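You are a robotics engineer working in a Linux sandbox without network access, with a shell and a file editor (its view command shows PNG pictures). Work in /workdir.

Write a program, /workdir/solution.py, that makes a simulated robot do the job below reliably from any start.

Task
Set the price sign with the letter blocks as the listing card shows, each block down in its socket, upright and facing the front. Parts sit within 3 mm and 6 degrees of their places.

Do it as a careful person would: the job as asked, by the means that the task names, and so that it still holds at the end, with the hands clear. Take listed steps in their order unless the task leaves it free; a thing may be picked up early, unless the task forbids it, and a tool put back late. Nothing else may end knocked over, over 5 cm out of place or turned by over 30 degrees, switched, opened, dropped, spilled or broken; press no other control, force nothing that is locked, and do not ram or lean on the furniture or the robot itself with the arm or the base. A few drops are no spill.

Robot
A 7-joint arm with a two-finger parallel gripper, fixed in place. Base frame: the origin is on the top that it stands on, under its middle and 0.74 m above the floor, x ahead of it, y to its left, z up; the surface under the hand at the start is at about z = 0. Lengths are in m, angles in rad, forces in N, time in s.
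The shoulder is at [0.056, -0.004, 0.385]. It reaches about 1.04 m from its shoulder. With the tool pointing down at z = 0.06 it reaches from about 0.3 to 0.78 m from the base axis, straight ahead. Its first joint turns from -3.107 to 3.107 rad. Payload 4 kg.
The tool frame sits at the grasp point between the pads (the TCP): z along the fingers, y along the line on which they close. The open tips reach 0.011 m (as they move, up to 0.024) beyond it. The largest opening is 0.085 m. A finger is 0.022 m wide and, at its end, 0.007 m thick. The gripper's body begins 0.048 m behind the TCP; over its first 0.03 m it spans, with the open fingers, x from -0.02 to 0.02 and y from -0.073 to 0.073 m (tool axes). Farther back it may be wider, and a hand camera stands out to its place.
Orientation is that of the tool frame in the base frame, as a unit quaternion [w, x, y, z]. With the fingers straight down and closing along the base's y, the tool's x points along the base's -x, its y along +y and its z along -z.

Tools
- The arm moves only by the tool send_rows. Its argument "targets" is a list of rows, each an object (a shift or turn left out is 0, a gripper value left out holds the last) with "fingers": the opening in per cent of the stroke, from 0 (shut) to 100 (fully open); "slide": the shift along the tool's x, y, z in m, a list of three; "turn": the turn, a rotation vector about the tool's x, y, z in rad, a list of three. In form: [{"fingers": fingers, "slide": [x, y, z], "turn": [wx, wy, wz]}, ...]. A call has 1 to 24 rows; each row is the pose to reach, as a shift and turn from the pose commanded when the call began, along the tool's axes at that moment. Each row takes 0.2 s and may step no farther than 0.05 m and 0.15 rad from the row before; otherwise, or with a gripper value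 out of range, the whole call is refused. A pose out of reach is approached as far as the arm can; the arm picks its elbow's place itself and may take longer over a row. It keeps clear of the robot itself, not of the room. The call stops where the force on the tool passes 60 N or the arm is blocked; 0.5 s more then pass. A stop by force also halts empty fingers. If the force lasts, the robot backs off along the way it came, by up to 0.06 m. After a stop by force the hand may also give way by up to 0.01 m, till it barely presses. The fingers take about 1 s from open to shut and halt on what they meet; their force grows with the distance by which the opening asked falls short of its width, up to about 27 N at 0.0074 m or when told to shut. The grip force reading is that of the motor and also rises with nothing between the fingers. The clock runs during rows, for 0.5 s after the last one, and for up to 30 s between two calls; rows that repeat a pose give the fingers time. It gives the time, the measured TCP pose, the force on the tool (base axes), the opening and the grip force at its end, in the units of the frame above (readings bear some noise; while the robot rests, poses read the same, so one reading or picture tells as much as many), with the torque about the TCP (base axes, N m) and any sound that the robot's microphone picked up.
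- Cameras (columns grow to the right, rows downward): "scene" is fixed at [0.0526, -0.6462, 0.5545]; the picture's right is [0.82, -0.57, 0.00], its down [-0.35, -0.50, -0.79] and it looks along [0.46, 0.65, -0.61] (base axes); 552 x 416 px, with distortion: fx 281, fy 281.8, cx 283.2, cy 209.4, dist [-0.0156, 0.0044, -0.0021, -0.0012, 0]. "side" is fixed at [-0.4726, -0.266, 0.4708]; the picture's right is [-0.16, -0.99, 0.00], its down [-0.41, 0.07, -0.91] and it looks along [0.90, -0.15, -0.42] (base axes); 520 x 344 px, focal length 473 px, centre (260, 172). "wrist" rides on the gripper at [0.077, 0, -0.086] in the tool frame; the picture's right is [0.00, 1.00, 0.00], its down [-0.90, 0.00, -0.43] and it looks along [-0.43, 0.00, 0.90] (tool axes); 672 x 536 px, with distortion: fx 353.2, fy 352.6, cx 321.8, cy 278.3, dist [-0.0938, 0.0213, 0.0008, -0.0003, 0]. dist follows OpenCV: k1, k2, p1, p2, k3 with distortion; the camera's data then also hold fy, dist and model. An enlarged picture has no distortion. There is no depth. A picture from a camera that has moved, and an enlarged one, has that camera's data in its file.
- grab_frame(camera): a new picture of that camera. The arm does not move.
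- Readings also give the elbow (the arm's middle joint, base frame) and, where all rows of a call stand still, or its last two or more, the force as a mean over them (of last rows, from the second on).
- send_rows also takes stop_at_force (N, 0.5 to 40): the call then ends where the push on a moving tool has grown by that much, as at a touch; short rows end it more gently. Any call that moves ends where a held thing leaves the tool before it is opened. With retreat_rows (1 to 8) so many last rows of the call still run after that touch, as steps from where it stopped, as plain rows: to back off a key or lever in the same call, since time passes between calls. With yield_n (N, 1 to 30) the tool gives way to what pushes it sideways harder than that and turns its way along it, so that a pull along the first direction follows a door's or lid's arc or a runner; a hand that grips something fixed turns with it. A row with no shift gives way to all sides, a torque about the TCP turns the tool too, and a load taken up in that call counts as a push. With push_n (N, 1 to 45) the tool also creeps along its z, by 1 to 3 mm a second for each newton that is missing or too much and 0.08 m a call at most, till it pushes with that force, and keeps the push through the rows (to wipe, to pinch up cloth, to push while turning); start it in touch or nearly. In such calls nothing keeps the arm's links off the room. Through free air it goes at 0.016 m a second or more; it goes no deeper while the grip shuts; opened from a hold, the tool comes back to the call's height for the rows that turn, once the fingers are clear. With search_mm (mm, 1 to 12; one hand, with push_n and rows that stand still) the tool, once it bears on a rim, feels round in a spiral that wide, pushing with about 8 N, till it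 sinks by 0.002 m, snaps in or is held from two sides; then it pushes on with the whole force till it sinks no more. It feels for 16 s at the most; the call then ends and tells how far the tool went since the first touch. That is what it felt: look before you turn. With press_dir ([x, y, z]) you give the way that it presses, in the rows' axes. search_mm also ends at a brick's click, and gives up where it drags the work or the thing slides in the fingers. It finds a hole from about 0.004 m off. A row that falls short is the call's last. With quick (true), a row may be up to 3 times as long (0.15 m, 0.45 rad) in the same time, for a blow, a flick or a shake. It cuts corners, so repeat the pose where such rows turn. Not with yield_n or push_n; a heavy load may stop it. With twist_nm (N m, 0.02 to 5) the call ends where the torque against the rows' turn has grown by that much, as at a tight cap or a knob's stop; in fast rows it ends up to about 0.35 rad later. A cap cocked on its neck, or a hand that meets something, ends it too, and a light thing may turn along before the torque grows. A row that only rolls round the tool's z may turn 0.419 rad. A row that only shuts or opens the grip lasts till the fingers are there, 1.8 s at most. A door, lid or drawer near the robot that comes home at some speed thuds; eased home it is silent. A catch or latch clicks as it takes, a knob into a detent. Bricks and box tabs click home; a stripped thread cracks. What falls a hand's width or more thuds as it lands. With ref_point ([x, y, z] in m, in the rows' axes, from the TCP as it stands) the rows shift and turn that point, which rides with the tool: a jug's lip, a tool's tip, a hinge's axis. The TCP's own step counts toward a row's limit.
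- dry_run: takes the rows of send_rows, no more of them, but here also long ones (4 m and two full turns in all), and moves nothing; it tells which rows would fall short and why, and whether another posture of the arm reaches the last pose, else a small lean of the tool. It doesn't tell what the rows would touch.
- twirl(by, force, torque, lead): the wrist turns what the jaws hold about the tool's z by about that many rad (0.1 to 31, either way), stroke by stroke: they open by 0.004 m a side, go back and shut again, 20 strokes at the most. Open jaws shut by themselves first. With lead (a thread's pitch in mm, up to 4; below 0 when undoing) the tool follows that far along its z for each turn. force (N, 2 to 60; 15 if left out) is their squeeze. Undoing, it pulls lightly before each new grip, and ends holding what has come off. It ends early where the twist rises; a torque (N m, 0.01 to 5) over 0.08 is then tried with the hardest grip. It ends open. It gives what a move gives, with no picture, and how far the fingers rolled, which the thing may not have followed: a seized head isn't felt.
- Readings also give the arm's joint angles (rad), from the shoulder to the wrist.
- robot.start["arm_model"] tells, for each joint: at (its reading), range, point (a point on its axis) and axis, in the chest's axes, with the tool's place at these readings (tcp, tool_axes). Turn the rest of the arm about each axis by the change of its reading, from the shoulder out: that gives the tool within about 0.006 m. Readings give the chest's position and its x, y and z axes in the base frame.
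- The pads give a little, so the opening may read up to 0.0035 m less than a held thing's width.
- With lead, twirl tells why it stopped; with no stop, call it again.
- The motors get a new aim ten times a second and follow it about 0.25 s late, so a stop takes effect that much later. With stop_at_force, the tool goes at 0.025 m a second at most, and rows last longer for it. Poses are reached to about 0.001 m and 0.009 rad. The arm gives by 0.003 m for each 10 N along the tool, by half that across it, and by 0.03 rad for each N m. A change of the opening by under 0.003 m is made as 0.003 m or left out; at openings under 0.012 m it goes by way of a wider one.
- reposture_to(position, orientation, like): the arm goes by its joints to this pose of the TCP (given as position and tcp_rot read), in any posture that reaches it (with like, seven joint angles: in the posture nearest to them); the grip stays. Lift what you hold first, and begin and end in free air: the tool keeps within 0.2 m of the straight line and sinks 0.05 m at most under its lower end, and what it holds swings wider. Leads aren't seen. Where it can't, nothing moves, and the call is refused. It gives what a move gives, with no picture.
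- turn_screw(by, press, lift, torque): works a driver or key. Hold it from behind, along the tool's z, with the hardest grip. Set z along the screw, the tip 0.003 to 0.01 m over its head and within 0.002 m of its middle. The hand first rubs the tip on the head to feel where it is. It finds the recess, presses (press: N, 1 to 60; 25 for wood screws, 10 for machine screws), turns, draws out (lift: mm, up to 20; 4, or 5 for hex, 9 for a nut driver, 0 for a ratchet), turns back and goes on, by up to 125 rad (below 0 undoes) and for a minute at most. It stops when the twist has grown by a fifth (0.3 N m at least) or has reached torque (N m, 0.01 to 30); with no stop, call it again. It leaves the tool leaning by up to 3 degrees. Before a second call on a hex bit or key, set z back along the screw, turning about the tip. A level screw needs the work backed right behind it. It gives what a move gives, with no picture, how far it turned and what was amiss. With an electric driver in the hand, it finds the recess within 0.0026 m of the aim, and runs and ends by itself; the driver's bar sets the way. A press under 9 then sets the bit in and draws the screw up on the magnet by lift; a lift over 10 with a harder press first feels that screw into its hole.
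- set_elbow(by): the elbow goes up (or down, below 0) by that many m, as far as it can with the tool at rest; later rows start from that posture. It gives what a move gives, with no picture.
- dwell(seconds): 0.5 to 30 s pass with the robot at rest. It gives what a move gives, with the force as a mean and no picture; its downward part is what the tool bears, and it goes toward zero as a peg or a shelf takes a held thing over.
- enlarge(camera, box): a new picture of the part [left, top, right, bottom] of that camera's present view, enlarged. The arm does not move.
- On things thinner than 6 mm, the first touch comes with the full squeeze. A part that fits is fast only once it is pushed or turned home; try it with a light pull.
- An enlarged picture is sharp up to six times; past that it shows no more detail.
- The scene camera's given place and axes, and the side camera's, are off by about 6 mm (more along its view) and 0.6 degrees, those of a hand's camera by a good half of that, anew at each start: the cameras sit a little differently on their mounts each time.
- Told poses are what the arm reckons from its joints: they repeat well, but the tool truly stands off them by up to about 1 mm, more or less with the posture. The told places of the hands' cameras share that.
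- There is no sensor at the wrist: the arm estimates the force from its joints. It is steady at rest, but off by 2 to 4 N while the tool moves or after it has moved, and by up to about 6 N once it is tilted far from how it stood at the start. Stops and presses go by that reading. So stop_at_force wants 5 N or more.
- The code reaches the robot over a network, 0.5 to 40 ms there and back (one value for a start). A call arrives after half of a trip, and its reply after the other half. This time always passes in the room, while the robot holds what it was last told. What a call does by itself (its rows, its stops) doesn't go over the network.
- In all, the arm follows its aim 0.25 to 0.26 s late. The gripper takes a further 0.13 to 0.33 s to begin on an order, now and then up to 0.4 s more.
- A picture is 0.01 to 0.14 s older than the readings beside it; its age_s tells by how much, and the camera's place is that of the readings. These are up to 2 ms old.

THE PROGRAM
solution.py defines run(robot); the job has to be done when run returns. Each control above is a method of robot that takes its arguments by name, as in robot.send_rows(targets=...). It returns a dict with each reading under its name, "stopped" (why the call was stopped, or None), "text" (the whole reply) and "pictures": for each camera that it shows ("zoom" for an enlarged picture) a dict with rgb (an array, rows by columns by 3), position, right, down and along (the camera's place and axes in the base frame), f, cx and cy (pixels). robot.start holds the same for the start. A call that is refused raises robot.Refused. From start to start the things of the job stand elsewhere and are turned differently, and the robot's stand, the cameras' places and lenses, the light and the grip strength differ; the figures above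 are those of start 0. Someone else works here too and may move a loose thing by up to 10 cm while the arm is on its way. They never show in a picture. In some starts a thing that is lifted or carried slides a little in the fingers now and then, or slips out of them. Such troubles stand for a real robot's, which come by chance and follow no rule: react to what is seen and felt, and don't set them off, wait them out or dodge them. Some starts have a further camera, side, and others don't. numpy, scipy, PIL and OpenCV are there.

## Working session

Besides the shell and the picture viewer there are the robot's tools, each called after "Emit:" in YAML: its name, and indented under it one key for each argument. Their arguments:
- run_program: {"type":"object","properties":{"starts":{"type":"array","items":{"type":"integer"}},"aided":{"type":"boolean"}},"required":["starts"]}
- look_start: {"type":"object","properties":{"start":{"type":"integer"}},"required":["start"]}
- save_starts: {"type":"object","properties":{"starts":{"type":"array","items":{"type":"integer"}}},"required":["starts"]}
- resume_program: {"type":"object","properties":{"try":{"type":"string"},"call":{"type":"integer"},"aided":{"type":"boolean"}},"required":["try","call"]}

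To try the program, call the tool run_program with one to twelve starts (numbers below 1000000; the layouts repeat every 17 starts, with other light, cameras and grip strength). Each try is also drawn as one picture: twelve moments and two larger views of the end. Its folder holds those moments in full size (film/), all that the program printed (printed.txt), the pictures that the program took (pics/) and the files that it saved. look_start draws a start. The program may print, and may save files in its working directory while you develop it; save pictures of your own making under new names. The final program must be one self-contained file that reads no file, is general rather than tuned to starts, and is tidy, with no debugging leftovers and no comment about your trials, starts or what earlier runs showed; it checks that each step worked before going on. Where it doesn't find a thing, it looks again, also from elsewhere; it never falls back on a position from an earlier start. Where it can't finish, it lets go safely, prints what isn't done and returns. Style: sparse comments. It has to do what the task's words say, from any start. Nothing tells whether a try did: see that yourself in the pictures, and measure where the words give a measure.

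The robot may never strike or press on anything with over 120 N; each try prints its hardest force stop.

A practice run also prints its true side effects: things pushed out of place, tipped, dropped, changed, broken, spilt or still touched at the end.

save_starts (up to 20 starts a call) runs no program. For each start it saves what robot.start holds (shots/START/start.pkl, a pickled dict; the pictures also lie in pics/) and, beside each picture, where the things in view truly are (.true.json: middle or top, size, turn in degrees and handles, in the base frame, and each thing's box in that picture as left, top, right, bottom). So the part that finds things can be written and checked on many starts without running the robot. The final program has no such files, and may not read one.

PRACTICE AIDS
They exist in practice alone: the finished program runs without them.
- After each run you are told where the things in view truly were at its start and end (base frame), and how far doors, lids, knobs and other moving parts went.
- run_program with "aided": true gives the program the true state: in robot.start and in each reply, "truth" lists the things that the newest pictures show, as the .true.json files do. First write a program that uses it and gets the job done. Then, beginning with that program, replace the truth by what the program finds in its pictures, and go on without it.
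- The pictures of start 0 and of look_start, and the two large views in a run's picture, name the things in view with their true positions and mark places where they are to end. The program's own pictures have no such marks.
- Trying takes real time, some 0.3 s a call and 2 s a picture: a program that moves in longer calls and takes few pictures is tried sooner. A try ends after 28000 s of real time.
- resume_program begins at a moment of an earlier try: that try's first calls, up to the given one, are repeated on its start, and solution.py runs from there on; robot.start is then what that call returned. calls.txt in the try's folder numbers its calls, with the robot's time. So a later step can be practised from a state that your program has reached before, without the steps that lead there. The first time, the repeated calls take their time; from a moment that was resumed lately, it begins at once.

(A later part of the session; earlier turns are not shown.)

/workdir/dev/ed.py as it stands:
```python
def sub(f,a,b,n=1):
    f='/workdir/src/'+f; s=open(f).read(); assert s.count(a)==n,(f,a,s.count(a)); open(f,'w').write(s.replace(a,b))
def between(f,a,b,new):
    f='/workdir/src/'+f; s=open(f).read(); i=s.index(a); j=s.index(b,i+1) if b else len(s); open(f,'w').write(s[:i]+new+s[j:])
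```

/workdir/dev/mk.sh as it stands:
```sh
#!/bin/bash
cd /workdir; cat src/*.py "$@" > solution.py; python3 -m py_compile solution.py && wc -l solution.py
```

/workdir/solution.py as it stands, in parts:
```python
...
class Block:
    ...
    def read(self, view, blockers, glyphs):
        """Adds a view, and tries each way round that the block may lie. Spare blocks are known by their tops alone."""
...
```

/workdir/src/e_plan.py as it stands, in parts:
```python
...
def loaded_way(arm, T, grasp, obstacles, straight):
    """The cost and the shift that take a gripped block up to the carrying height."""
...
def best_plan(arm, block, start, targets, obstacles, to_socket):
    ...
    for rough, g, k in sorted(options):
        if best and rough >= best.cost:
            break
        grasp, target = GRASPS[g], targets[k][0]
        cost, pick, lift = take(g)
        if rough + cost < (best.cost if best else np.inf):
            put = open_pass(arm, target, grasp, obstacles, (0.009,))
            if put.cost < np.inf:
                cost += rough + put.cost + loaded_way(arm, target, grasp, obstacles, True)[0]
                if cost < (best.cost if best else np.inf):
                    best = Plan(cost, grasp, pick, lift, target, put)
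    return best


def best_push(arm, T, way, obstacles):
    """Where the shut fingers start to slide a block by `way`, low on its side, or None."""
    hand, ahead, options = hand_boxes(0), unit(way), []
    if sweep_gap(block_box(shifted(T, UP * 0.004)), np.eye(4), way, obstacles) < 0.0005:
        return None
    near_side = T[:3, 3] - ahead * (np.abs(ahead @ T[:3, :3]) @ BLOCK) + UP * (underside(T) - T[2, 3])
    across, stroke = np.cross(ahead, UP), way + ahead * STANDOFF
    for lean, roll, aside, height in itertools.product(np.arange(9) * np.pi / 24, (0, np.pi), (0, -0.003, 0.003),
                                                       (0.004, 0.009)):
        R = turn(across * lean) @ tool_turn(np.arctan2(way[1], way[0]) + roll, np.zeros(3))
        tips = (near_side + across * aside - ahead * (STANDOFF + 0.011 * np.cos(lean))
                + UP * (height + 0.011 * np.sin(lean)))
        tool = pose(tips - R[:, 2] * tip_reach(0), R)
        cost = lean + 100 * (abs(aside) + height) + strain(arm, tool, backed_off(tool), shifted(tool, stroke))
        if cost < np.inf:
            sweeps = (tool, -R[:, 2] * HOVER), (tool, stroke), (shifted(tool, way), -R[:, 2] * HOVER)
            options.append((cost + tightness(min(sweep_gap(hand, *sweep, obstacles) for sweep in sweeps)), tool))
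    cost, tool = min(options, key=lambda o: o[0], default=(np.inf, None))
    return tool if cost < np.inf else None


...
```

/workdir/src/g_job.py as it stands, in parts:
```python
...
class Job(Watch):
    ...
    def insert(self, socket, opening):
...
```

```bash
cd /workdir; sed -i 's/np.arange(9) \* np.pi \/ 24, (0, np.pi)/np.arange(7) * np.pi \/ 24, (0, np.pi)/' src/e_plan.py; python3 - <<'E'
import sys; sys.path.insert(0,'dev')
from ed import *
sub('e_plan.py','loaded_way(arm, target, grasp, obstacles, True)[0]','loaded_way(arm, target, grasp, obstacles, target is not start)[0]')
E
dev/mk.sh; time python3 dev/t_jam.py 0.03 'ES' 0 17 34 2>&1 | cut -c1-170
```

```text
2045 solution.py
Counter({'ok': 44, 'JAM': 24, 'aside': 4})
Counter({('JAM', 'E'): 16, ('JAM', 'S'): 8, ('aside', 'E'): 2, ('aside', 'S'): 2})
('0', 'E', 3, 'aside', [], ['m'], [108.0, -144.0])
('0', 'E', 55, 'JAM', ['E'], ['none'], [95.0, -120.0])
('0', 'E', 84, 'JAM', ['E'], ['none'], [81.0, -115.0])
('0', 'E', 97, 'JAM', ['E'], ['none'], [74.0, -115.0])
('0', 'E', 146, 'JAM', ['E'], ['none'], [53.0, -128.0])
('0', 'E', 152, 'JAM', ['E'], ['none'], [52.0, -131.0])
('0', 'S', 172, 'JAM', ['S'], ['none'], [133.0, -51.0])
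('0', 'S', 208, 'JAM', ['S'], ['none'], [136.0, -69.0])
('0', 'S', 239, 'aside', [], ['push n 15 lean 45 (3s)'], [148.0, -81.0])
('0', 'S', 240, 'aside', [], ['push n 15 lean 45 (3s)'], [148.0, -81.0])
('17', 'E', 26, 'aside', [], ['push n 15 lean 45 (2s)'], [105.0, -132.0])
('17', 'E', 37, 'JAM', ['E'], ['none'], [102.0, -127.0])
('17', 'E', 64, 'JAM', ['E'], ['none'], [91.0, -118.0])
('17', 'E', 110, 'JAM', ['E'], ['none'], [68.0, -117.0])
('17', 'E', 141, 'JAM', ['E'], ['none'], [55.0, -126.0])
('17', 'E', 155, 'JAM', ['E'], ['none'], [51.0, -132.0])
('17', 'S', 154, 'JAM', ['S'], ['none'], [136.0, -42.0])
('17', 'S', 182, 'JAM', ['S'], ['none'], [133.0, -56.0])
('17', 'S', 212, 'JAM', ['S'], ['none'], [138.0, -71.0])
('34', 'E', 23, 'JAM', ['E'], ['none'], [106.0, -133.0])
('34', 'E', 43, 'JAM', ['E'], ['none'], [100.0, -124.0])
('34', 'E', 78, 'JAM', ['E'], ['none'], [84.0, -116.0])
('34', 'E', 94, 'JAM', ['E'], ['none'], [76.0, -115.0])
('34', 'E', 142, 'JAM', ['E'], ['none'], [54.0, -126.0])
('34', 'E', 158, 'JAM', ['E'], ['none'], [50.0, -134.0])
('34', 'S', 171, 'JAM', ['S'], ['none'], [133.0, -50.0])
('34', 'S', 184, 'JAM', ['S'], ['none'], [133.0, -57.0])
('34', 'S', 219, 'JAM', ['S'], ['none'], [140.0, -74.0])
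real	0m46.011s
user	1m25.372s
sys	0m0.191s
```

```bash
cd /workdir; dev/mk.sh; awk 'length>120' solution.py; grep -n "open(\|pickle\|truth\|imwrite\|imread\|import " solution.py; python3 -m pyflakes solution.py 2>&1 | head; grep -n "#" solution.py | grep -v "# -----"; python3 - <<'E'
import ast,re
src=open('/workdir/solution.py').read(); t=ast.parse(src)
names=[n.name for n in ast.walk(t) if isinstance(n,(ast.FunctionDef,ast.ClassDef))]+[x.id for n in t.body if isinstance(n,ast.Assign) for g in n.targets for x in ast.walk(g) if isinstance(x,ast.Name)]
print('unused:',[n for n in names if len(re.findall(r'\b'+n+r'\b',src))<2])
E
cp solution.py /tmp/solution_032.py
```

```text
2045 solution.py
2:import copy
3:import functools
4:import itertools
5:from collections import Counter, namedtuple
7:import cv2
8:import numpy as np
9:from scipy.spatial.transform import Rotation
python3.13: No module named pyflakes
13:# Part sizes in m. Blocks and sign have x to the right, y to the back and z up.
532:# A block's faces as seen from outside: pose and half height. Its top and its front bear the glyph.
635:    # One picture tells little about depth, so a slide between the pads is taken to be straight up or down.
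1561:                # A fallen block that hides its glyphs is taken for the lost one until it has been moved and read.
1637:        # Closing centres the block and squares it to the pads.
1700:        # Feeling round comes last, as it may drag the sign along.
1836:        # Whether a lying block can be stood up depends only on where its top points.
1979:            # A spare block that somebody else has shifted stays where it is.
1990:            # With nothing fallen, a spare block that is gone is not the robot's doing.
unused: ['run']
```

Emit:
run_program:
  starts: [306,307,308,309,310,311,312,313,314,315,316,317]

```text
start 306: the program ran to its end; ended at 411 s after 281 calls; force stops 0; side effects: none; picture: runs/032_start306/film.png
truly, at the start (base frame, m): price sign base middle [0.308, -0.373, 0.022], turned -42.0 degrees; letter j block middle [0.166, -0.142, 0.027], turned -39.0 degrees; letter a block middle [0.469, -0.446, 0.027], turned -43.0 degrees; letter c block middle [0.557, -0.441, 0.027], turned -131.0 degrees; letter k block middle [0.253, -0.139, 0.027], turned -42.0 degrees; letter e block middle [0.078, -0.145, 0.027], turned -133.0 degrees; letter t block middle [0.474, -0.534, 0.027], turned -41.0 degrees; letter x block middle [0.562, -0.528, 0.027], turned -43.0 degrees; letter s block middle [0.163, -0.055, 0.027], turned -45.0 degrees; dollar sign block middle [0.168, -0.23, 0.027], turned -134.0 degrees; digit one block middle [0.603, -0.482, 0.027], turned -133.0 degrees; digit eight block middle [0.428, -0.493, 0.027], turned -43.0 degrees; digit three block middle [0.515, -0.487, 0.027], turned 51.0 degrees; letter d block middle [0.51, -0.4, 0.027], turned 47.0 degrees; letter l block middle [0.521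, -0.575, 0.027], turned -45.0 degrees; second block board middle [0.515, -0.487, 0.004], turned -42.0 degrees
truly, at the end (base frame, m): price sign base middle [0.308, -0.373, 0.022], turned -42.0 degrees; letter j block middle [0.275, -0.298, 0.051], turned -42.0 degrees; letter a block middle [0.298, -0.318, 0.051], turned -42.0 degrees; letter c block middle [0.319, -0.338, 0.051], turned -42.0 degrees; letter k block middle [0.342, -0.358, 0.051], turned -42.0 degrees; letter e block middle [0.364, -0.378, 0.051], turned -41.0 degrees; letter t block middle [0.387, -0.399, 0.051], turned -42.0 degrees; letter x block middle [0.229, -0.348, 0.029], turned -42.0 degrees; letter s block middle [0.252, -0.369, 0.029], turned -42.0 degrees; dollar sign block middle [0.297, -0.409, 0.029], turned -42.0 degrees; digit one block middle [0.319, -0.429, 0.029], turned -43.0 degrees; digit eight block middle [0.341, -0.449, 0.029], turned -42.0 degrees; letter d block middle [0.51, -0.4, 0.027], turned 47.0 degrees; letter r block middle [0.211, -0.185, 0.027], turned -135.0 degrees; digit three block middle [0.515, -0.487, 0.027], turned 51.0 degrees; second block board middle [0.515, -0.487, 0.004], turned -42.0 degrees
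The sign is set as the card shows.

start 307: the program ran to its end; ended at 437 s after 277 calls; force stops 0; side effects: none; picture: runs/032_start307/film.png
truly, at the start (base frame, m): price sign base middle [0.484, -0.001, 0.022], turned 12.0 degrees; letter j block middle [0.235, 0.011, 0.027], turned -2.0 degrees; letter a block middle [0.653, 0.023, 0.027], turned -2.0 degrees; letter c block middle [0.715, 0.085, 0.027], turned -90.0 degrees; letter k block middle [0.303, 0.066, 0.027], turned -5.0 degrees; letter e block middle [0.167, -0.044, 0.027], turned -96.0 degrees; letter t block middle [0.715, -0.039, 0.027], turned 0.0 degrees; letter x block middle [0.777, 0.023, 0.027], turned -1.0 degrees; letter s block middle [0.18, 0.079, 0.027], turned -8.0 degrees; dollar sign block middle [0.29, -0.057, 0.027], turned -97.0 degrees; digit one block middle [0.777, 0.085, 0.027], turned -91.0 degrees; digit eight block middle [0.653, -0.039, 0.027], turned -2.0 degrees; listing card middle [0.529, 0.291, 0.133], turned -3.0 degrees; digit five block middle [0.242, 0.073, 0.027], turned -9.0 degrees; letter r block middle [0.297, 0.004, 0.027], turned -98.0 degrees; digit two block middle [0.173, 0.018, 0.027], turned -5.0 degrees
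truly, at the end (base frame, m): price sign base middle [0.484, -0.001, 0.022], turned 12.0 degrees; letter j block middle [0.404, 0.017, 0.051], turned 12.0 degrees; letter a block middle [0.433, 0.023, 0.051], turned 12.0 degrees; letter c block middle [0.462, 0.029, 0.051], turned 12.0 degrees; letter k block middle [0.492, 0.035, 0.051], turned 12.0 degrees; letter e block middle [0.521, 0.042, 0.051], turned 12.0 degrees; letter t block middle [0.551, 0.047, 0.051], turned 12.0 degrees; letter x block middle [0.417, -0.05, 0.029], turned 12.0 degrees; letter s block middle [0.447, -0.044, 0.029], turned 11.0 degrees; dollar sign block middle [0.505, -0.032, 0.029], turned 12.0 degrees; digit one block middle [0.535, -0.026, 0.029], turned 12.0 degrees; digit eight block middle [0.565, -0.019, 0.029], turned 12.0 degrees; letter r block middle [0.297, 0.004, 0.027], turned -98.0 degrees; letter d block middle [0.653, 0.085, 0.027], turned 88.0 degrees; digit three block middle [0.715, 0.023, 0.027], turned 92.0 degrees; second block board middle [0.715, 0.023, 0.004], turned 0.0 degrees
Looking again: the arm stopped on its way (stopped in row 7: the held thing left the tool; the commanded pose is now the measured one).
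The sign is set as the card shows.

start 308: the program ran to its end; ended at 376 s after 251 calls; force stops 0; side effects: none; picture: runs/032_start308/film.png
truly, at the start (base frame, m): price sign base middle [0.474, -0.02, 0.022], turned -1.0 degrees; letter j block middle [0.224, 0.017, 0.027], turned 9.0 degrees; letter a block middle [0.666, 0.01, 0.027], turned 3.0 degrees; letter c block middle [0.724, 0.076, 0.027], turned -85.0 degrees; letter k block middle [0.281, 0.084, 0.027], turned 6.0 degrees; letter e block middle [0.168, -0.05, 0.027], turned -85.0 degrees; letter t block middle [0.733, -0.048, 0.027], turned 4.0 degrees; letter x block middle [0.79, 0.019, 0.027], turned 3.0 degrees; letter s block middle [0.157, 0.073, 0.027], turned 3.0 degrees; dollar sign block middle [0.291, -0.04, 0.027], turned -86.0 degrees; digit one block middle [0.785, 0.081, 0.027], turned -87.0 degrees; digit eight block middle [0.671, -0.052, 0.027], turned 3.0 degrees; listing card middle [0.522, 0.306, 0.133], turned 7.0 degrees; digit five block middle [0.219, 0.079, 0.027], turned 2.0 degrees; letter r block middle [0.286, 0.022, 0.027], turned -87.0 degrees
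truly, at the end (base frame, m): price sign base middle [0.474, -0.021, 0.022], turned -1.0 degrees; letter j block middle [0.399, 0.015, 0.051], turned -2.0 degrees; letter a block middle [0.43, 0.015, 0.051], turned -1.0 degrees; letter c block middle [0.459, 0.013, 0.051], turned -2.0 degrees; letter k block middle [0.49, 0.013, 0.051], turned -1.0 degrees; letter e block middle [0.519, 0.013, 0.051], turned -1.0 degrees; letter t block middle [0.549, 0.012, 0.051], turned -2.0 degrees; letter x block middle [0.398, -0.053, 0.029], turned -1.0 degrees; letter s block middle [0.428, -0.053, 0.029], turned -2.0 degrees; dollar sign block middle [0.488, -0.055, 0.029], turned -1.0 degrees; digit one block middle [0.518, -0.056, 0.029], turned -1.0 degrees; digit eight block middle [0.548, -0.056, 0.029], turned -2.0 degrees; letter r block middle [0.286, 0.022, 0.027], turned -87.0 degrees; letter d block middle [0.662, 0.071, 0.027], turned 92.0 degrees; letter m block middle [0.23, -0.045, 0.027], turned 3.0 degrees; digit three block middle [0.728, 0.014, 0.027], turned 96.0 degrees
The sign is set as the card shows.

start 309: the program ran to its end; ended at 390 s after 260 calls; force stops 0; side effects: none; picture: runs/032_start309/film.png
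truly, at the start (base frame, m): price sign base middle [0.484, -0.019, 0.022], turned 9.0 degrees; letter j block middle [0.245, 0.023, 0.027], turned 4.0 degrees; letter a block middle [0.664, 0.02, 0.027], turned -2.0 degrees; letter c block middle [0.726, 0.082, 0.027], turned -90.0 degrees; letter k block middle [0.307, 0.085, 0.027], turned 1.0 degrees; letter e block middle [0.183, -0.039, 0.027], turned -90.0 degrees; letter t block middle [0.725, -0.042, 0.027], turned 0.0 degrees; letter x block middle [0.788, 0.019, 0.027], turned -2.0 degrees; letter s block middle [0.183, 0.085, 0.027], turned -2.0 degrees; dollar sign block middle [0.307, -0.039, 0.027], turned -91.0 degrees; digit one block middle [0.788, 0.081, 0.027], turned -92.0 degrees; digit eight block middle [0.663, -0.042, 0.027], turned -2.0 degrees; listing card middle [0.493, 0.293, 0.133], turned -9.0 degrees; letter d block middle [0.664, 0.082, 0.027], turned 88.0 degrees; letter r block middle [0.307, 0.023, 0.027], turned -92.0 degrees; digit five block middle [0.245, 0.085, 0.027], turned -3.0 degrees
truly, at the end (base frame, m): price sign base middle [0.484, -0.02, 0.022], turned 9.0 degrees; letter j block middle [0.405, 0.001, 0.051], turned 9.0 degrees; letter a block middle [0.434, 0.007, 0.051], turned 10.0 degrees; letter c block middle [0.463, 0.011, 0.051], turned 9.0 degrees; letter k block middle [0.494, 0.016, 0.051], turned 10.0 degrees; letter e block middle [0.523, 0.02, 0.051], turned 9.0 degrees; letter t block middle [0.553, 0.026, 0.051], turned 9.0 degrees; letter x block middle [0.416, -0.065, 0.029], turned 9.0 degrees; letter s block middle [0.446, -0.061, 0.029], turned 9.0 degrees; dollar sign block middle [0.504, -0.051, 0.029], turned 9.0 degrees; digit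 one block middle [0.534, -0.046, 0.029], turned 10.0 degrees; digit eight block middle [0.563, -0.042, 0.029], turned 9.0 degrees; letter r block middle [0.307, 0.023, 0.027], turned -92.0 degrees; letter d block middle [0.664, 0.082, 0.027], turned 88.0 degrees; letter m block middle [0.245, -0.039, 0.027], turned -2.0 degrees; digit three block middle [0.726, 0.02, 0.027], turned 92.0 degrees
The sign is set as the card shows.

start 310: the program ran to its end; ended at 381 s after 252 calls; force stops 0; side effects: none; picture: runs/032_start310/film.png
truly, at the start (base frame, m): price sign base middle [0.474, -0.04, 0.022], turned 2.0 degrees; letter j block middle [0.233, 0.025, 0.027], turned 6.0 degrees; letter a block middle [0.66, 0.008, 0.027], turned 0.0 degrees; letter c block middle [0.72, 0.072, 0.027], turned -88.0 degrees; letter k block middle [0.293, 0.089, 0.027], turned 3.0 degrees; letter e block middle [0.174, -0.04, 0.027], turned -88.0 degrees; letter t block middle [0.724, -0.051, 0.027], turned 2.0 degrees; letter x block middle [0.784, 0.013, 0.027], turned 1.0 degrees; letter s block middle [0.169, 0.084, 0.027], turned 0.0 degrees; dollar sign block middle [0.298, -0.035, 0.027], turned -89.0 degrees; digit one block middle [0.782, 0.075, 0.027], turned -89.0 degrees; digit eight block middle [0.662, -0.054, 0.027], turned 0.0 degrees; listing card middle [0.456, 0.301, 0.133], turned -8.0 degrees; digit five block middle [0.231, 0.087, 0.027], turned -1.0 degrees; letter r block middle [0.295, 0.027, 0.027], turned -89.0 degrees; first block board middle [0.233, 0.025, 0.004], turned 2.0 degrees
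truly, at the end (base frame, m): price sign base middle [0.474, -0.039, 0.022], turned 2.0 degrees; letter j block middle [0.397, -0.009, 0.051], turned 1.0 degrees; letter a block middle [0.428, -0.007, 0.051], turned 3.0 degrees; letter c block middle [0.457, -0.006, 0.051], turned 3.0 degrees; letter k block middle [0.488, -0.005, 0.051], turned 2.0 degrees; letter e block middle [0.517, -0.003, 0.051], turned 2.0 degrees; letter t block middle [0.548, -0.002, 0.051], turned 2.0 degrees; letter x block middle [0.4, -0.077, 0.029], turned 2.0 degrees; letter s block middle [0.43, -0.075, 0.029], turned 3.0 degrees; dollar sign block middle [0.49, -0.073, 0.029], turned 2.0 degrees; digit one block middle [0.52, -0.072, 0.029], turned 3.0 degrees; digit eight block middle [0.55, -0.071, 0.029], turned 2.0 degrees; letter r block middle [0.295, 0.027, 0.027], turned -89.0 degrees; letter d block middle [0.658, 0.07, 0.027], turned 90.0 degrees; letter m block middle [0.236, -0.037, 0.027], turned 0.0 degrees; digit three block middle [0.722, 0.011, 0.027], turned 94.0 degrees
The sign is set as the card shows.

start 311: the program ran to its end; ended at 369 s after 244 calls; force stops 0; side effects: none; picture: runs/032_start311/film.png
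truly, at the start (base frame, m): price sign base middle [0.473, 0.005, 0.022], turned 6.0 degrees; letter j block middle [0.234, 0.023, 0.027], turned 1.0 degrees; letter a block middle [0.662, 0.025, 0.027], turned -2.0 degrees; letter c block middle [0.725, 0.087, 0.027], turned -90.0 degrees; letter k block middle [0.299, 0.082, 0.027], turned -1.0 degrees; letter e block middle [0.17, -0.037, 0.027], turned -93.0 degrees; letter t block middle [0.724, -0.037, 0.027], turned 0.0 degrees; letter x block middle [0.786, 0.024, 0.027], turned -2.0 degrees; letter s block middle [0.175, 0.087, 0.027], turned -4.0 degrees; dollar sign block middle [0.294, -0.042, 0.027], turned -94.0 degrees; digit one block middle [0.787, 0.086, 0.027], turned -92.0 degrees; digit eight block middle [0.662, -0.037, 0.027], turned -2.0 degrees
truly, at the end (base frame, m): price sign base middle [0.473, 0.005, 0.022], turned 6.0 degrees; letter j block middle [0.396, 0.032, 0.051], turned 5.0 degrees; letter a block middle [0.426, 0.035, 0.051], turned 5.0 degrees; letter c block middle [0.455, 0.037, 0.051], turned 6.0 degrees; letter k block middle [0.485, 0.041, 0.051], turned 6.0 degrees; letter e block middle [0.515, 0.043, 0.051], turned 5.0 degrees; letter t block middle [0.545, 0.046, 0.051], turned 5.0 degrees; letter x block middle [0.402, -0.035, 0.029], turned 5.0 degrees; letter s block middle [0.432, -0.033, 0.029], turned 5.0 degrees; dollar sign block middle [0.492, -0.027, 0.029], turned 5.0 degrees; digit one block middle [0.522, -0.024, 0.029], turned 6.0 degrees; digit eight block middle [0.552, -0.021, 0.029], turned 6.0 degrees; letter r block middle [0.296, 0.02, 0.027], turned -94.0 degrees; letter d block middle [0.663, 0.087, 0.027], turned 88.0 degrees; letter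 m block middle [0.232, -0.039, 0.027], turned -5.0 degrees; digit three block middle [0.724, 0.025, 0.027], turned 92.0 degrees
The sign is set as the card shows.

start 312: the program ran to its end; ended at 383 s after 248 calls; force stops 0; side effects: none; picture: runs/032_start312/film.png
truly, at the start (base frame, m): price sign base middle [0.48, 0.022, 0.022], turned 0.0 degrees; letter j block middle [0.241, 0.031, 0.027], turned 5.0 degrees; letter a block middle [0.662, 0.004, 0.027], turned 4.0 degrees; letter c block middle [0.718, 0.072, 0.027], turned -84.0 degrees; letter k block middle [0.302, 0.094, 0.027], turned 2.0 degrees; letter e block middle [0.18, -0.032, 0.027], turned -90.0 degrees; letter t block middle [0.73, -0.051, 0.027], turned 6.0 degrees; letter x block middle [0.786, 0.016, 0.027], turned 4.0 degrees; letter s block middle [0.178, 0.092, 0.027], turned -1.0 degrees; dollar sign block middle [0.304, -0.03, 0.027], turned -90.0 degrees; digit one block middle [0.78, 0.078, 0.027], turned -86.0 degrees; digit eight block middle [0.668, -0.057, 0.027], turned 4.0 degrees; listing card middle [0.47, 0.297, 0.133], turned 1.0 degrees; letter d block middle [0.656, 0.066, 0.027], turned 94.0 degrees; letter r block middle [0.303, 0.032, 0.027], turned -91.0 degrees; digit five block middle [0.24, 0.093, 0.027], turned -2.0 degrees
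truly, at the end (base frame, m): price sign base middle [0.48, 0.022, 0.022], turned 0.0 degrees; letter j block middle [0.405, 0.055, 0.051], turned 0.0 degrees; letter a block middle [0.435, 0.055, 0.051], turned 0.0 degrees; letter c block middle [0.465, 0.055, 0.051], turned 1.0 degrees; letter k block middle [0.495, 0.056, 0.051], turned 0.0 degrees; letter e block middle [0.525, 0.056, 0.051], turned 0.0 degrees; letter t block middle [0.555, 0.056, 0.051], turned 0.0 degrees; letter x block middle [0.405, -0.013, 0.029], turned 0.0 degrees; letter s block middle [0.435, -0.013, 0.029], turned 1.0 degrees; dollar sign block middle [0.496, -0.012, 0.029], turned 1.0 degrees; digit one block middle [0.526, -0.012, 0.029], turned 1.0 degrees; digit eight block middle [0.556, -0.011, 0.029], turned 0.0 degrees; letter r block middle [0.303, 0.032, 0.027], turned -91.0 degrees; letter d block middle [0.656, 0.066, 0.027], turned 94.0 degrees; letter m block middle [0.242, -0.031, 0.027], turned -1.0 degrees; digit three block middle [0.724, 0.01, 0.027], turned 98.0 degrees
The sign is set as the card shows.

start 313: the program ran to its end; ended at 407 s after 263 calls; force stops 0; side effects: none; picture: runs/032_start313/film.png
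truly, at the start (base frame, m): price sign base middle [0.472, -0.011, 0.022], turned -9.0 degrees; letter j block middle [0.231, 0.007, 0.027], turned 8.0 degrees; letter a block middle [0.668, 0.021, 0.027], turned 1.0 degrees; letter c block middle [0.726, 0.086, 0.027], turned -87.0 degrees; letter k block middle [0.288, 0.074, 0.027], turned 6.0 degrees; letter e block middle [0.174, -0.06, 0.027], turned -86.0 degrees; letter t block middle [0.733, -0.038, 0.027], turned 3.0 degrees; letter x block middle [0.792, 0.028, 0.027], turned 2.0 degrees; letter s block middle [0.165, 0.064, 0.027], turned 3.0 degrees; dollar sign block middle [0.298, -0.05, 0.027], turned -87.0 degrees; digit one block middle [0.788, 0.089, 0.027], turned -88.0 degrees; digit eight block middle [0.671, -0.041, 0.027], turned 1.0 degrees; listing card middle [0.595, 0.304, 0.133], turned 1.0 degrees; digit five block middle [0.226, 0.069, 0.027], turned 2.0 degrees; letter d block middle [0.664, 0.083, 0.027], turned 91.0 degrees
truly, at the end (base frame, m): price sign base middle [0.472, -0.011, 0.022], turned -9.0 degrees; letter j block middle [0.403, 0.035, 0.051], turned -9.0 degrees; letter a block middle [0.432, 0.03, 0.051], turned -9.0 degrees; letter c block middle [0.462, 0.025, 0.051], turned -9.0 degrees; letter k block middle [0.492, 0.021, 0.051], turned -9.0 degrees; letter e block middle [0.522, 0.016, 0.051], turned -10.0 degrees; letter t block middle [0.552, 0.012, 0.051], turned -10.0 degrees; letter x block middle [0.393, -0.033, 0.029], turned -9.0 degrees; letter s block middle [0.422, -0.037, 0.029], turned -9.0 degrees; dollar sign block middle [0.481, -0.046, 0.029], turned -9.0 degrees; digit one block middle [0.511, -0.051, 0.029], turned -10.0 degrees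; digit eight block middle [0.541, -0.056, 0.029], turned -8.0 degrees; letter r block middle [0.293, 0.012, 0.027], turned -87.0 degrees; letter m block middle [0.236, -0.055, 0.027], turned 2.0 degrees; letter d block middle [0.664, 0.083, 0.027], turned 91.0 degrees; first block board middle [0.231, 0.007, 0.004], turned 4.0 degrees
Looking again: the block is not between the fingers.
The sign is set as the card shows.

start 314: the program ran to its end; ended at 381 s after 248 calls; force stops 0; side effects: none; picture: runs/032_start314/film.png
truly, at the start (base frame, m): price sign base middle [0.478, -0.031, 0.022], turned -14.0 degrees; letter j block middle [0.237, 0.013, 0.027], turned -1.0 degrees; letter a block middle [0.655, 0.002, 0.027], turned -5.0 degrees; letter c block middle [0.72, 0.06, 0.027], turned -93.0 degrees; letter k block middle [0.304, 0.068, 0.027], turned -4.0 degrees; letter e block middle [0.169, -0.043, 0.027], turned -96.0 degrees; letter t block middle [0.713, -0.064, 0.027], turned -3.0 degrees; letter x block middle [0.778, -0.006, 0.027], turned -5.0 degrees; letter s block middle [0.181, 0.08, 0.027], turned -7.0 degrees; dollar sign block middle [0.293, -0.055, 0.027], turned -96.0 degrees; digit one block middle [0.782, 0.056, 0.027], turned -95.0 degrees; digit eight block middle [0.651, -0.06, 0.027], turned -5.0 degrees; letter r block middle [0.299, 0.007, 0.027], turned -97.0 degrees; letter m block middle [0.231, -0.049, 0.027], turned -7.0 degrees; digit three block middle [0.717, -0.002, 0.027], turned 89.0 degrees; letter l block middle [0.775, -0.068, 0.027], turned -7.0 degrees
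truly, at the end (base frame, m): price sign base middle [0.478, -0.032, 0.022], turned -14.0 degrees; letter j block middle [0.414, 0.019, 0.051], turned -14.0 degrees; letter a block middle [0.443, 0.012, 0.051], turned -14.0 degrees; letter c block middle [0.472, 0.005, 0.051], turned -14.0 degrees; letter k block middle [0.501, -0.003, 0.051], turned -14.0 degrees; letter e block middle [0.529, -0.01, 0.051], turned -14.0 degrees; letter t block middle [0.558, -0.016, 0.051], turned -14.0 degrees; letter x block middle [0.397, -0.046, 0.029], turned -14.0 degrees; letter s block middle [0.426, -0.054, 0.029], turned -13.0 degrees; dollar sign block middle [0.484, -0.068, 0.029], turned -14.0 degrees; digit one block middle [0.514, -0.075, 0.029], turned -15.0 degrees; digit eight block middle [0.543, -0.083, 0.029], turned -14.0 degrees; letter r block middle [0.299, 0.007, 0.027], turned -97.0 degrees; letter d block middle [0.658, 0.064, 0.027], turned 85.0 degrees; letter m block middle [0.231, -0.049, 0.027], turned -7.0 degrees; digit three block middle [0.717, -0.002, 0.027], turned 89.0 degrees
Looking again: the block is no longer where it was.
The sign is set as the card shows.

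start 315: the program ran to its end; ended at 357 s after 241 calls; force stops 0; side effects: none; picture: runs/032_start315/film.png
truly, at the start (base frame, m): price sign base middle [0.491, -0.041, 0.022], turned -3.0 degrees; letter j block middle [0.231, 0.014, 0.027], turned 4.0 degrees; letter a block middle [0.663, 0.012, 0.027], turned -5.0 degrees; letter c block middle [0.729, 0.07, 0.027], turned -93.0 degrees; letter k block middle [0.293, 0.076, 0.027], turned 1.0 degrees; letter e block middle [0.169, -0.048, 0.027], turned -90.0 degrees; letter t block middle [0.721, -0.054, 0.027], turned -3.0 degrees; letter x block middle [0.787, 0.004, 0.027], turned -5.0 degrees; letter s block middle [0.169, 0.076, 0.027], turned -2.0 degrees; dollar sign block middle [0.293, -0.048, 0.027], turned -91.0 degrees; digit one block middle [0.791, 0.066, 0.027], turned -95.0 degrees; digit eight block middle [0.659, -0.05, 0.027], turned -5.0 degrees; listing card middle [0.556, 0.335, 0.133], turned 0.0 degrees; letter r block middle [0.293, 0.014, 0.027], turned -91.0 degrees; digit five block middle [0.231, 0.076, 0.027], turned -3.0 degrees; letter d block middle [0.667, 0.074, 0.027], turned 85.0 degrees
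truly, at the end (base frame, m): price sign base middle [0.491, -0.041, 0.022], turned -3.0 degrees; letter j block middle [0.418, -0.002, 0.051], turned -3.0 degrees; letter a block middle [0.448, -0.004, 0.051], turned -3.0 degrees; letter c block middle [0.478, -0.006, 0.051], turned -3.0 degrees; letter k block middle [0.508, -0.007, 0.051], turned -3.0 degrees; letter e block middle [0.537, -0.009, 0.051], turned -4.0 degrees; letter t block middle [0.568, -0.01, 0.051], turned -3.0 degrees; letter x block middle [0.414, -0.071, 0.029], turned -4.0 degrees; letter s block middle [0.444, -0.072, 0.029], turned -3.0 degrees; dollar sign block middle [0.504, -0.076, 0.029], turned -3.0 degrees; digit one block middle [0.534, -0.077, 0.029], turned -3.0 degrees; digit eight block middle [0.564, -0.079, 0.029], turned -3.0 degrees; letter r block middle [0.293, 0.014, 0.027], turned -91.0 degrees; letter d block middle [0.667, 0.074, 0.027], turned 85.0 degrees; digit three block middle [0.725, 0.008, 0.027], turned 89.0 degrees; letter m block middle [0.231, -0.048, 0.027], turned -2.0 degrees
The sign is set as the card shows.

start 316: the program ran to its end; ended at 359 s after 245 calls; force stops 0; side effects: none; picture: runs/032_start316/film.png
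truly, at the start (base frame, m): price sign base middle [0.466, -0.009, 0.022], turned 2.0 degrees; letter j block middle [0.23, 0.014, 0.027], turned -1.0 degrees; letter a block middle [0.663, 0.008, 0.027], turned 0.0 degrees; letter c block middle [0.723, 0.071, 0.027], turned -88.0 degrees; letter k block middle [0.297, 0.071, 0.027], turned -4.0 degrees; letter e block middle [0.163, -0.042, 0.027], turned -95.0 degrees; letter t block middle [0.726, -0.053, 0.027], turned 1.0 degrees; letter x block middle [0.786, 0.011, 0.027], turned 0.0 degrees; letter s block middle [0.173, 0.081, 0.027], turned -7.0 degrees; dollar sign block middle [0.287, -0.052, 0.027], turned -96.0 degrees; digit one block middle [0.785, 0.073, 0.027], turned -90.0 degrees; digit eight block middle [0.664, -0.054, 0.027], turned -1.0 degrees; listing card middle [0.515, 0.292, 0.133], turned -3.0 degrees; letter d block middle [0.661, 0.07, 0.027], turned 89.0 degrees; digit five block middle [0.235, 0.076, 0.027], turned -7.0 degrees; letter r block middle [0.292, 0.009, 0.027], turned -96.0 degrees
truly, at the end (base frame, m): price sign base middle [0.466, -0.009, 0.022], turned 3.0 degrees; letter j block middle [0.39, 0.022, 0.051], turned 2.0 degrees; letter a block middle [0.42, 0.024, 0.051], turned 3.0 degrees; letter c block middle [0.45, 0.025, 0.051], turned 4.0 degrees; letter k block middle [0.479, 0.026, 0.051], turned 2.0 degrees; letter e block middle [0.51, 0.027, 0.051], turned 3.0 degrees; letter t block middle [0.54, 0.029, 0.051], turned 2.0 degrees; letter x block middle [0.393, -0.046, 0.029], turned 3.0 degrees; letter s block middle [0.423, -0.044, 0.029], turned 3.0 degrees; dollar sign block middle [0.482, -0.042, 0.029], turned 2.0 degrees; digit one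 block middle [0.513, -0.041, 0.029], turned 3.0 degrees; digit eight block middle [0.542, -0.039, 0.029], turned 2.0 degrees; letter r block middle [0.292, 0.009, 0.027], turned -96.0 degrees; letter d block middle [0.661, 0.07, 0.027], turned 89.0 degrees; letter m block middle [0.225, -0.047, 0.027], turned -7.0 degrees; digit three block middle [0.725, 0.009, 0.027], turned 93.0 degrees
The sign is set as the card shows.

start 317: the program ran to its end; ended at 381 s after 245 calls; force stops 0; side effects: none; picture: runs/032_start317/film.png
truly, at the start (base frame, m): price sign base middle [0.483, -0.036, 0.022], turned -6.0 degrees; letter j block middle [0.239, 0.018, 0.027], turned 5.0 degrees; letter a block middle [0.653, 0.018, 0.027], turned 3.0 degrees; letter c block middle [0.71, 0.085, 0.027], turned -85.0 degrees; letter k block middle [0.299, 0.081, 0.027], turned 3.0 degrees; letter e block middle [0.178, -0.046, 0.027], turned -89.0 degrees; letter t block middle [0.72, -0.039, 0.027], turned 5.0 degrees; letter x block middle [0.777, 0.028, 0.027], turned 3.0 degrees; letter s block middle [0.175, 0.078, 0.027], turned -1.0 degrees; dollar sign block middle [0.302, -0.043, 0.027], turned -90.0 degrees; digit one block middle [0.772, 0.09, 0.027], turned -87.0 degrees; digit eight block middle [0.658, -0.044, 0.027], turned 3.0 degrees; listing card middle [0.511, 0.316, 0.133], turned 3.0 degrees; digit five block middle [0.237, 0.08, 0.027], turned -1.0 degrees; letter r block middle [0.301, 0.019, 0.027], turned -90.0 degrees; first block board middle [0.239, 0.018, 0.004], turned 1.0 degrees
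truly, at the end (base frame, m): price sign base middle [0.483, -0.036, 0.022], turned -6.0 degrees; letter j block middle [0.412, 0.006, 0.051], turned -5.0 degrees; letter a block middle [0.442, 0.003, 0.051], turned -7.0 degrees; letter c block middle [0.472, -0.001, 0.051], turned -7.0 degrees; letter k block middle [0.501, -0.004, 0.051], turned -6.0 degrees; letter e block middle [0.531, -0.008, 0.051], turned -6.0 degrees; letter t block middle [0.562, -0.011, 0.051], turned -6.0 degrees; letter x block middle [0.405, -0.062, 0.029], turned -6.0 degrees; letter s block middle [0.434, -0.065, 0.029], turned -6.0 degrees; dollar sign block middle [0.494, -0.072, 0.029], turned -6.0 degrees; digit one block middle [0.524, -0.075, 0.029], turned -6.0 degrees; digit eight block middle [0.554, -0.078, 0.029], turned -7.0 degrees; letter r block middle [0.301, 0.019, 0.027], turned -90.0 degrees; letter d block middle [0.648, 0.08, 0.027], turned 93.0 degrees; letter m block middle [0.24, -0.044, 0.027], turned -1.0 degrees; digit three block middle [0.715, 0.023, 0.027], turned 97.0 degrees
The sign is set as the card shows.
```

Emit:
run_program:
  starts: [318,319,320,321,322]

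```text
start 318: the program ran to its end; ended at 474 s after 313 calls; force stops 0; side effects: none; picture: runs/033_start318/film.png
truly, at the start (base frame, m): price sign base middle [0.477, -0.022, 0.022], turned -9.0 degrees; letter j block middle [0.232, 0.005, 0.027], turned 3.0 degrees; letter a block middle [0.671, -0.001, 0.027], turned 0.0 degrees; letter c block middle [0.731, 0.063, 0.027], turned -88.0 degrees; letter k block middle [0.295, 0.066, 0.027], turned 0.0 degrees; letter e block middle [0.169, -0.056, 0.027], turned -91.0 degrees; letter t block middle [0.735, -0.061, 0.027], turned 2.0 degrees; letter x block middle [0.795, 0.003, 0.027], turned 0.0 degrees; letter s block middle [0.171, 0.068, 0.027], turned -3.0 degrees; dollar sign block middle [0.293, -0.058, 0.027], turned -92.0 degrees; digit one block middle [0.793, 0.065, 0.027], turned -90.0 degrees; digit eight block middle [0.673, -0.063, 0.027], turned 0.0 degrees; listing card middle [0.465, 0.311, 0.133], turned -4.0 degrees; letter d block middle [0.669, 0.061, 0.027], turned 90.0 degrees; digit five block middle [0.233, 0.067, 0.027], turned -4.0 degrees
truly, at the end (base frame, m): price sign base middle [0.477, -0.022, 0.022], turned -9.0 degrees; letter j block middle [0.409, 0.023, 0.051], turned -9.0 degrees; letter a block middle [0.438, 0.018, 0.051], turned -9.0 degrees; letter c block middle [0.467, 0.014, 0.051], turned -8.0 degrees; letter k block middle [0.497, 0.009, 0.051], turned -9.0 degrees; letter e block middle [0.527, 0.004, 0.051], turned -10.0 degrees; letter t block middle [0.556, 0.0, 0.051], turned -9.0 degrees; letter x block middle [0.397, -0.044, 0.029], turned -9.0 degrees; letter s block middle [0.427, -0.049, 0.029], turned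 -9.0 degrees; dollar sign block middle [0.487, -0.058, 0.029], turned -9.0 degrees; digit one block middle [0.517, -0.063, 0.029], turned -9.0 degrees; digit eight block middle [0.546, -0.067, 0.029], turned -9.0 degrees; letter r block middle [0.294, 0.004, 0.027], turned -93.0 degrees; letter d block middle [0.669, 0.061, 0.027], turned 90.0 degrees; letter m block middle [0.231, -0.057, 0.027], turned -3.0 degrees; first block board middle [0.232, 0.005, 0.004], turned -1.0 degrees
Looking again: the arm stopped on its way (stopped in row 7: the held thing left the tool; the commanded pose is now the measured one).
The sign is set as the card shows.

start 319: the program ran to its end; ended at 513 s after 329 calls; force stops 0; side effects: none; picture: runs/033_start319/film.png
truly, at the start (base frame, m): price sign base middle [0.482, 0.012, 0.022], turned 5.0 degrees; letter j block middle [0.239, 0.011, 0.027], turned 5.0 degrees; letter a block middle [0.674, -0.002, 0.027], turned 7.0 degrees; letter c block middle [0.726, 0.069, 0.027], turned -82.0 degrees; letter k block middle [0.3, 0.074, 0.027], turned 2.0 degrees; letter e block middle [0.178, -0.052, 0.027], turned -89.0 degrees; letter t block middle [0.744, -0.054, 0.027], turned 8.0 degrees; letter x block middle [0.796, 0.016, 0.027], turned 7.0 degrees; letter s block middle [0.176, 0.071, 0.027], turned -1.0 degrees; dollar sign block middle [0.302, -0.05, 0.027], turned -90.0 degrees; digit one block middle [0.788, 0.077, 0.027], turned -83.0 degrees; digit eight block middle [0.682, -0.063, 0.027], turned 6.0 degrees; letter d block middle [0.665, 0.06, 0.027], turned 96.0 degrees; letter r block middle [0.301, 0.012, 0.027], turned -90.0 degrees; digit three block middle [0.735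, 0.007, 0.027], turned 100.0 degrees; letter m block middle [0.24, -0.051, 0.027], turned -1.0 degrees
truly, at the end (base frame, m): price sign base middle [0.482, 0.012, 0.022], turned 5.0 degrees; letter j block middle [0.404, 0.039, 0.051], turned 5.0 degrees; letter a block middle [0.435, 0.042, 0.051], turned 5.0 degrees; letter c block middle [0.464, 0.044, 0.051], turned 5.0 degrees; letter k block middle [0.494, 0.047, 0.051], turned 5.0 degrees; letter e block middle [0.524, 0.049, 0.051], turned 5.0 degrees; letter t block middle [0.553, 0.052, 0.051], turned 5.0 degrees; letter x block middle [0.41, -0.029, 0.029], turned 5.0 degrees; letter s block middle [0.44, -0.026, 0.029], turned 4.0 degrees; dollar sign block middle [0.499, -0.02, 0.029], turned 5.0 degrees; digit one block middle [0.53, -0.018, 0.029], turned 6.0 degrees; digit eight block middle [0.559, -0.016, 0.029], turned 5.0 degrees; letter r block middle [0.301, 0.012, 0.027], turned -90.0 degrees; letter m block middle [0.24, -0.051, 0.027], turned -1.0 degrees; letter d block middle [0.665, 0.06, 0.027], turned 96.0 degrees; digit five block middle [0.238, 0.073, 0.027], turned -1.0 degrees
Looking again: the arm stopped on its way (stopped in row 7: the held thing left the tool; the commanded pose is now the measured one).
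Looking again: the arm stopped on its way (stopped in row 7: the held thing left the tool; the commanded pose is now the measured one).
Looking again: the arm stopped on its way (stopped in row 4: the held thing left the tool; the commanded pose is now the measured one).
The sign is set as the card shows.

start 320: the program ran to its end; ended at 360 s after 243 calls; force stops 0; side effects: none; picture: runs/033_start320/film.png
truly, at the start (base frame, m): price sign base middle [0.491, -0.018, 0.022], turned -3.0 degrees; letter j block middle [0.228, 0.007, 0.027], turned 2.0 degrees; letter a block middle [0.66, 0.003, 0.027], turned -9.0 degrees; letter c block middle [0.73, 0.056, 0.027], turned -97.0 degrees; letter k block middle [0.291, 0.067, 0.027], turned -1.0 degrees; letter e block middle [0.164, -0.054, 0.027], turned -92.0 degrees; letter t block middle [0.713, -0.067, 0.027], turned -8.0 degrees; letter x block middle [0.783, -0.014, 0.027], turned -9.0 degrees; letter s block middle [0.167, 0.07, 0.027], turned -4.0 degrees; dollar sign block middle [0.288, -0.057, 0.027], turned -93.0 degrees; digit one block middle [0.792, 0.047, 0.027], turned -99.0 degrees; digit eight block middle [0.652, -0.059, 0.027], turned -9.0 degrees; listing card middle [0.567, 0.293, 0.133], turned 1.0 degrees; letter d block middle [0.669, 0.064, 0.027], turned 80.0 degrees; letter r block middle [0.29, 0.005, 0.027], turned -93.0 degrees; digit three block middle [0.722, -0.006, 0.027], turned 84.0 degrees
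truly, at the end (base frame, m): price sign base middle [0.491, -0.018, 0.022], turned -3.0 degrees; letter j block middle [0.419, 0.019, 0.051], turned -3.0 degrees; letter a block middle [0.449, 0.018, 0.051], turned -3.0 degrees; letter c block middle [0.479, 0.016, 0.051], turned -3.0 degrees; letter k block middle [0.509, 0.015, 0.051], turned -3.0 degrees; letter e block middle [0.539, 0.013, 0.051], turned -3.0 degrees; letter t block middle [0.569, 0.012, 0.051], turned -3.0 degrees; letter x block middle [0.414, -0.049, 0.029], turned -3.0 degrees; letter s block middle [0.444, -0.05, 0.029], turned -3.0 degrees; dollar sign block middle [0.504, -0.053, 0.029], turned -3.0 degrees; digit one block middle [0.534, -0.055, 0.029], turned -3.0 degrees; digit eight block middle [0.565, -0.057, 0.029], turned -3.0 degrees; letter r block middle [0.29, 0.005, 0.027], turned -93.0 degrees; letter d block middle [0.669, 0.064, 0.027], turned 80.0 degrees; digit three block middle [0.722, -0.006, 0.027], turned 84.0 degrees; second block board middle [0.722, -0.006, 0.004], turned -8.0 degrees
The sign is set as the card shows.

start 321: the program ran to its end; ended at 368 s after 242 calls; force stops 0; side effects: none; picture: runs/033_start321/film.png
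truly, at the start (base frame, m): price sign base middle [0.475, 0.017, 0.022], turned -9.0 degrees; letter j block middle [0.24, 0.02, 0.027], turned 7.0 degrees; letter a block middle [0.658, 0.017, 0.027], turned -8.0 degrees; letter c block middle [0.727, 0.072, 0.027], turned -96.0 degrees; letter k block middle [0.298, 0.086, 0.027], turned 4.0 degrees; letter e block middle [0.182, -0.045, 0.027], turned -87.0 degrees; letter t block middle [0.713, -0.051, 0.027], turned -7.0 degrees; letter x block middle [0.781, 0.003, 0.027], turned -8.0 degrees; letter s block middle [0.175, 0.079, 0.027], turned 1.0 degrees; dollar sign block middle [0.305, -0.038, 0.027], turned -88.0 degrees; digit one block middle [0.788, 0.065, 0.027], turned -98.0 degrees; digit eight block middle [0.651, -0.044, 0.027], turned -8.0 degrees
truly, at the end (base frame, m): price sign base middle [0.475, 0.017, 0.022], turned -9.0 degrees; letter j block middle [0.407, 0.063, 0.051], turned -9.0 degrees; letter a block middle [0.436, 0.058, 0.051], turned -9.0 degrees; letter c block middle [0.466, 0.053, 0.051], turned -9.0 degrees; letter k block middle [0.496, 0.049, 0.051], turned -9.0 degrees; letter e block middle [0.525, 0.044, 0.051], turned -9.0 degrees; letter t block middle [0.555, 0.039, 0.051], turned -9.0 degrees; letter x block middle [0.396, -0.004, 0.029], turned -9.0 degrees; letter s block middle [0.426, -0.009, 0.029], turned -9.0 degrees; dollar sign block middle [0.485, -0.019, 0.029], turned -10.0 degrees; digit one block middle [0.515, -0.024, 0.029], turned -9.0 degrees; digit eight block middle [0.544, -0.028, 0.029], turned -11.0 degrees; letter r block middle [0.302, 0.024, 0.027], turned -88.0 degrees; letter d block middle [0.665, 0.079, 0.027], turned 81.0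 degrees; letter m block middle [0.244, -0.042, 0.027], turned 1.0 degrees; first block board middle [0.24, 0.02, 0.004], turned 3.0 degrees
The sign is set as the card shows.

start 322: the program ran to its end; ended at 408 s after 269 calls; force stops 0; side effects: none; picture: runs/033_start322/film.png
truly, at the start (base frame, m): price sign base middle [0.478, -0.005, 0.022], turned -5.0 degrees; letter j block middle [0.235, 0.021, 0.027], turned 5.0 degrees; letter a block middle [0.668, 0.016, 0.027], turned -1.0 degrees; letter c block middle [0.73, 0.078, 0.027], turned -90.0 degrees; letter k block middle [0.296, 0.084, 0.027], turned 2.0 degrees; letter e block middle [0.174, -0.042, 0.027], turned -89.0 degrees; letter t block middle [0.73, -0.046, 0.027], turned 0.0 degrees; letter x block middle [0.792, 0.016, 0.027], turned -1.0 degrees; letter s block middle [0.172, 0.082, 0.027], turned -1.0 degrees; dollar sign block middle [0.298, -0.04, 0.027], turned -90.0 degrees; digit one block middle [0.792, 0.078, 0.027], turned -91.0 degrees; digit eight block middle [0.668, -0.046, 0.027], turned -2.0 degrees; listing card middle [0.503, 0.29, 0.133], turned 2.0 degrees; letter d block middle [0.668, 0.078, 0.027], turned 88.0 degrees; letter r block middle [0.297, 0.022, 0.027], turned -91.0 degrees; digit five block middle [0.234, 0.083, 0.027], turned -2.0 degrees
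truly, at the end (base frame, m): price sign base middle [0.478, -0.005, 0.022], turned -5.0 degrees; letter j block middle [0.406, 0.035, 0.051], turned -6.0 degrees; letter a block middle [0.437, 0.033, 0.051], turned -5.0 degrees; letter c block middle [0.466, 0.029, 0.051], turned -4.0 degrees; letter k block middle [0.496, 0.027, 0.051], turned -5.0 degrees; letter e block middle [0.526, 0.025, 0.051], turned -5.0 degrees; letter t block middle [0.556, 0.022, 0.051], turned -5.0 degrees; letter x block middle [0.4, -0.033, 0.029], turned -5.0 degrees; letter s block middle [0.43, -0.035, 0.029], turned -5.0 degrees; dollar sign block middle [0.49, -0.041, 0.029], turned -5.0 degrees; digit one block middle [0.52, -0.043, 0.029], turned -5.0 degrees; digit eight block middle [0.55, -0.046, 0.029], turned -5.0 degrees; letter r block middle [0.297, 0.022, 0.027], turned -91.0 degrees; letter d block middle [0.668, 0.078, 0.027], turned 88.0 degrees; letter m block middle [0.236, -0.041, 0.027], turned -1.0 degrees; digit three block middle [0.73, 0.016, 0.027], turned 92.0 degrees
Looking again: the block is no longer where it was.
The sign is set as the card shows.
```

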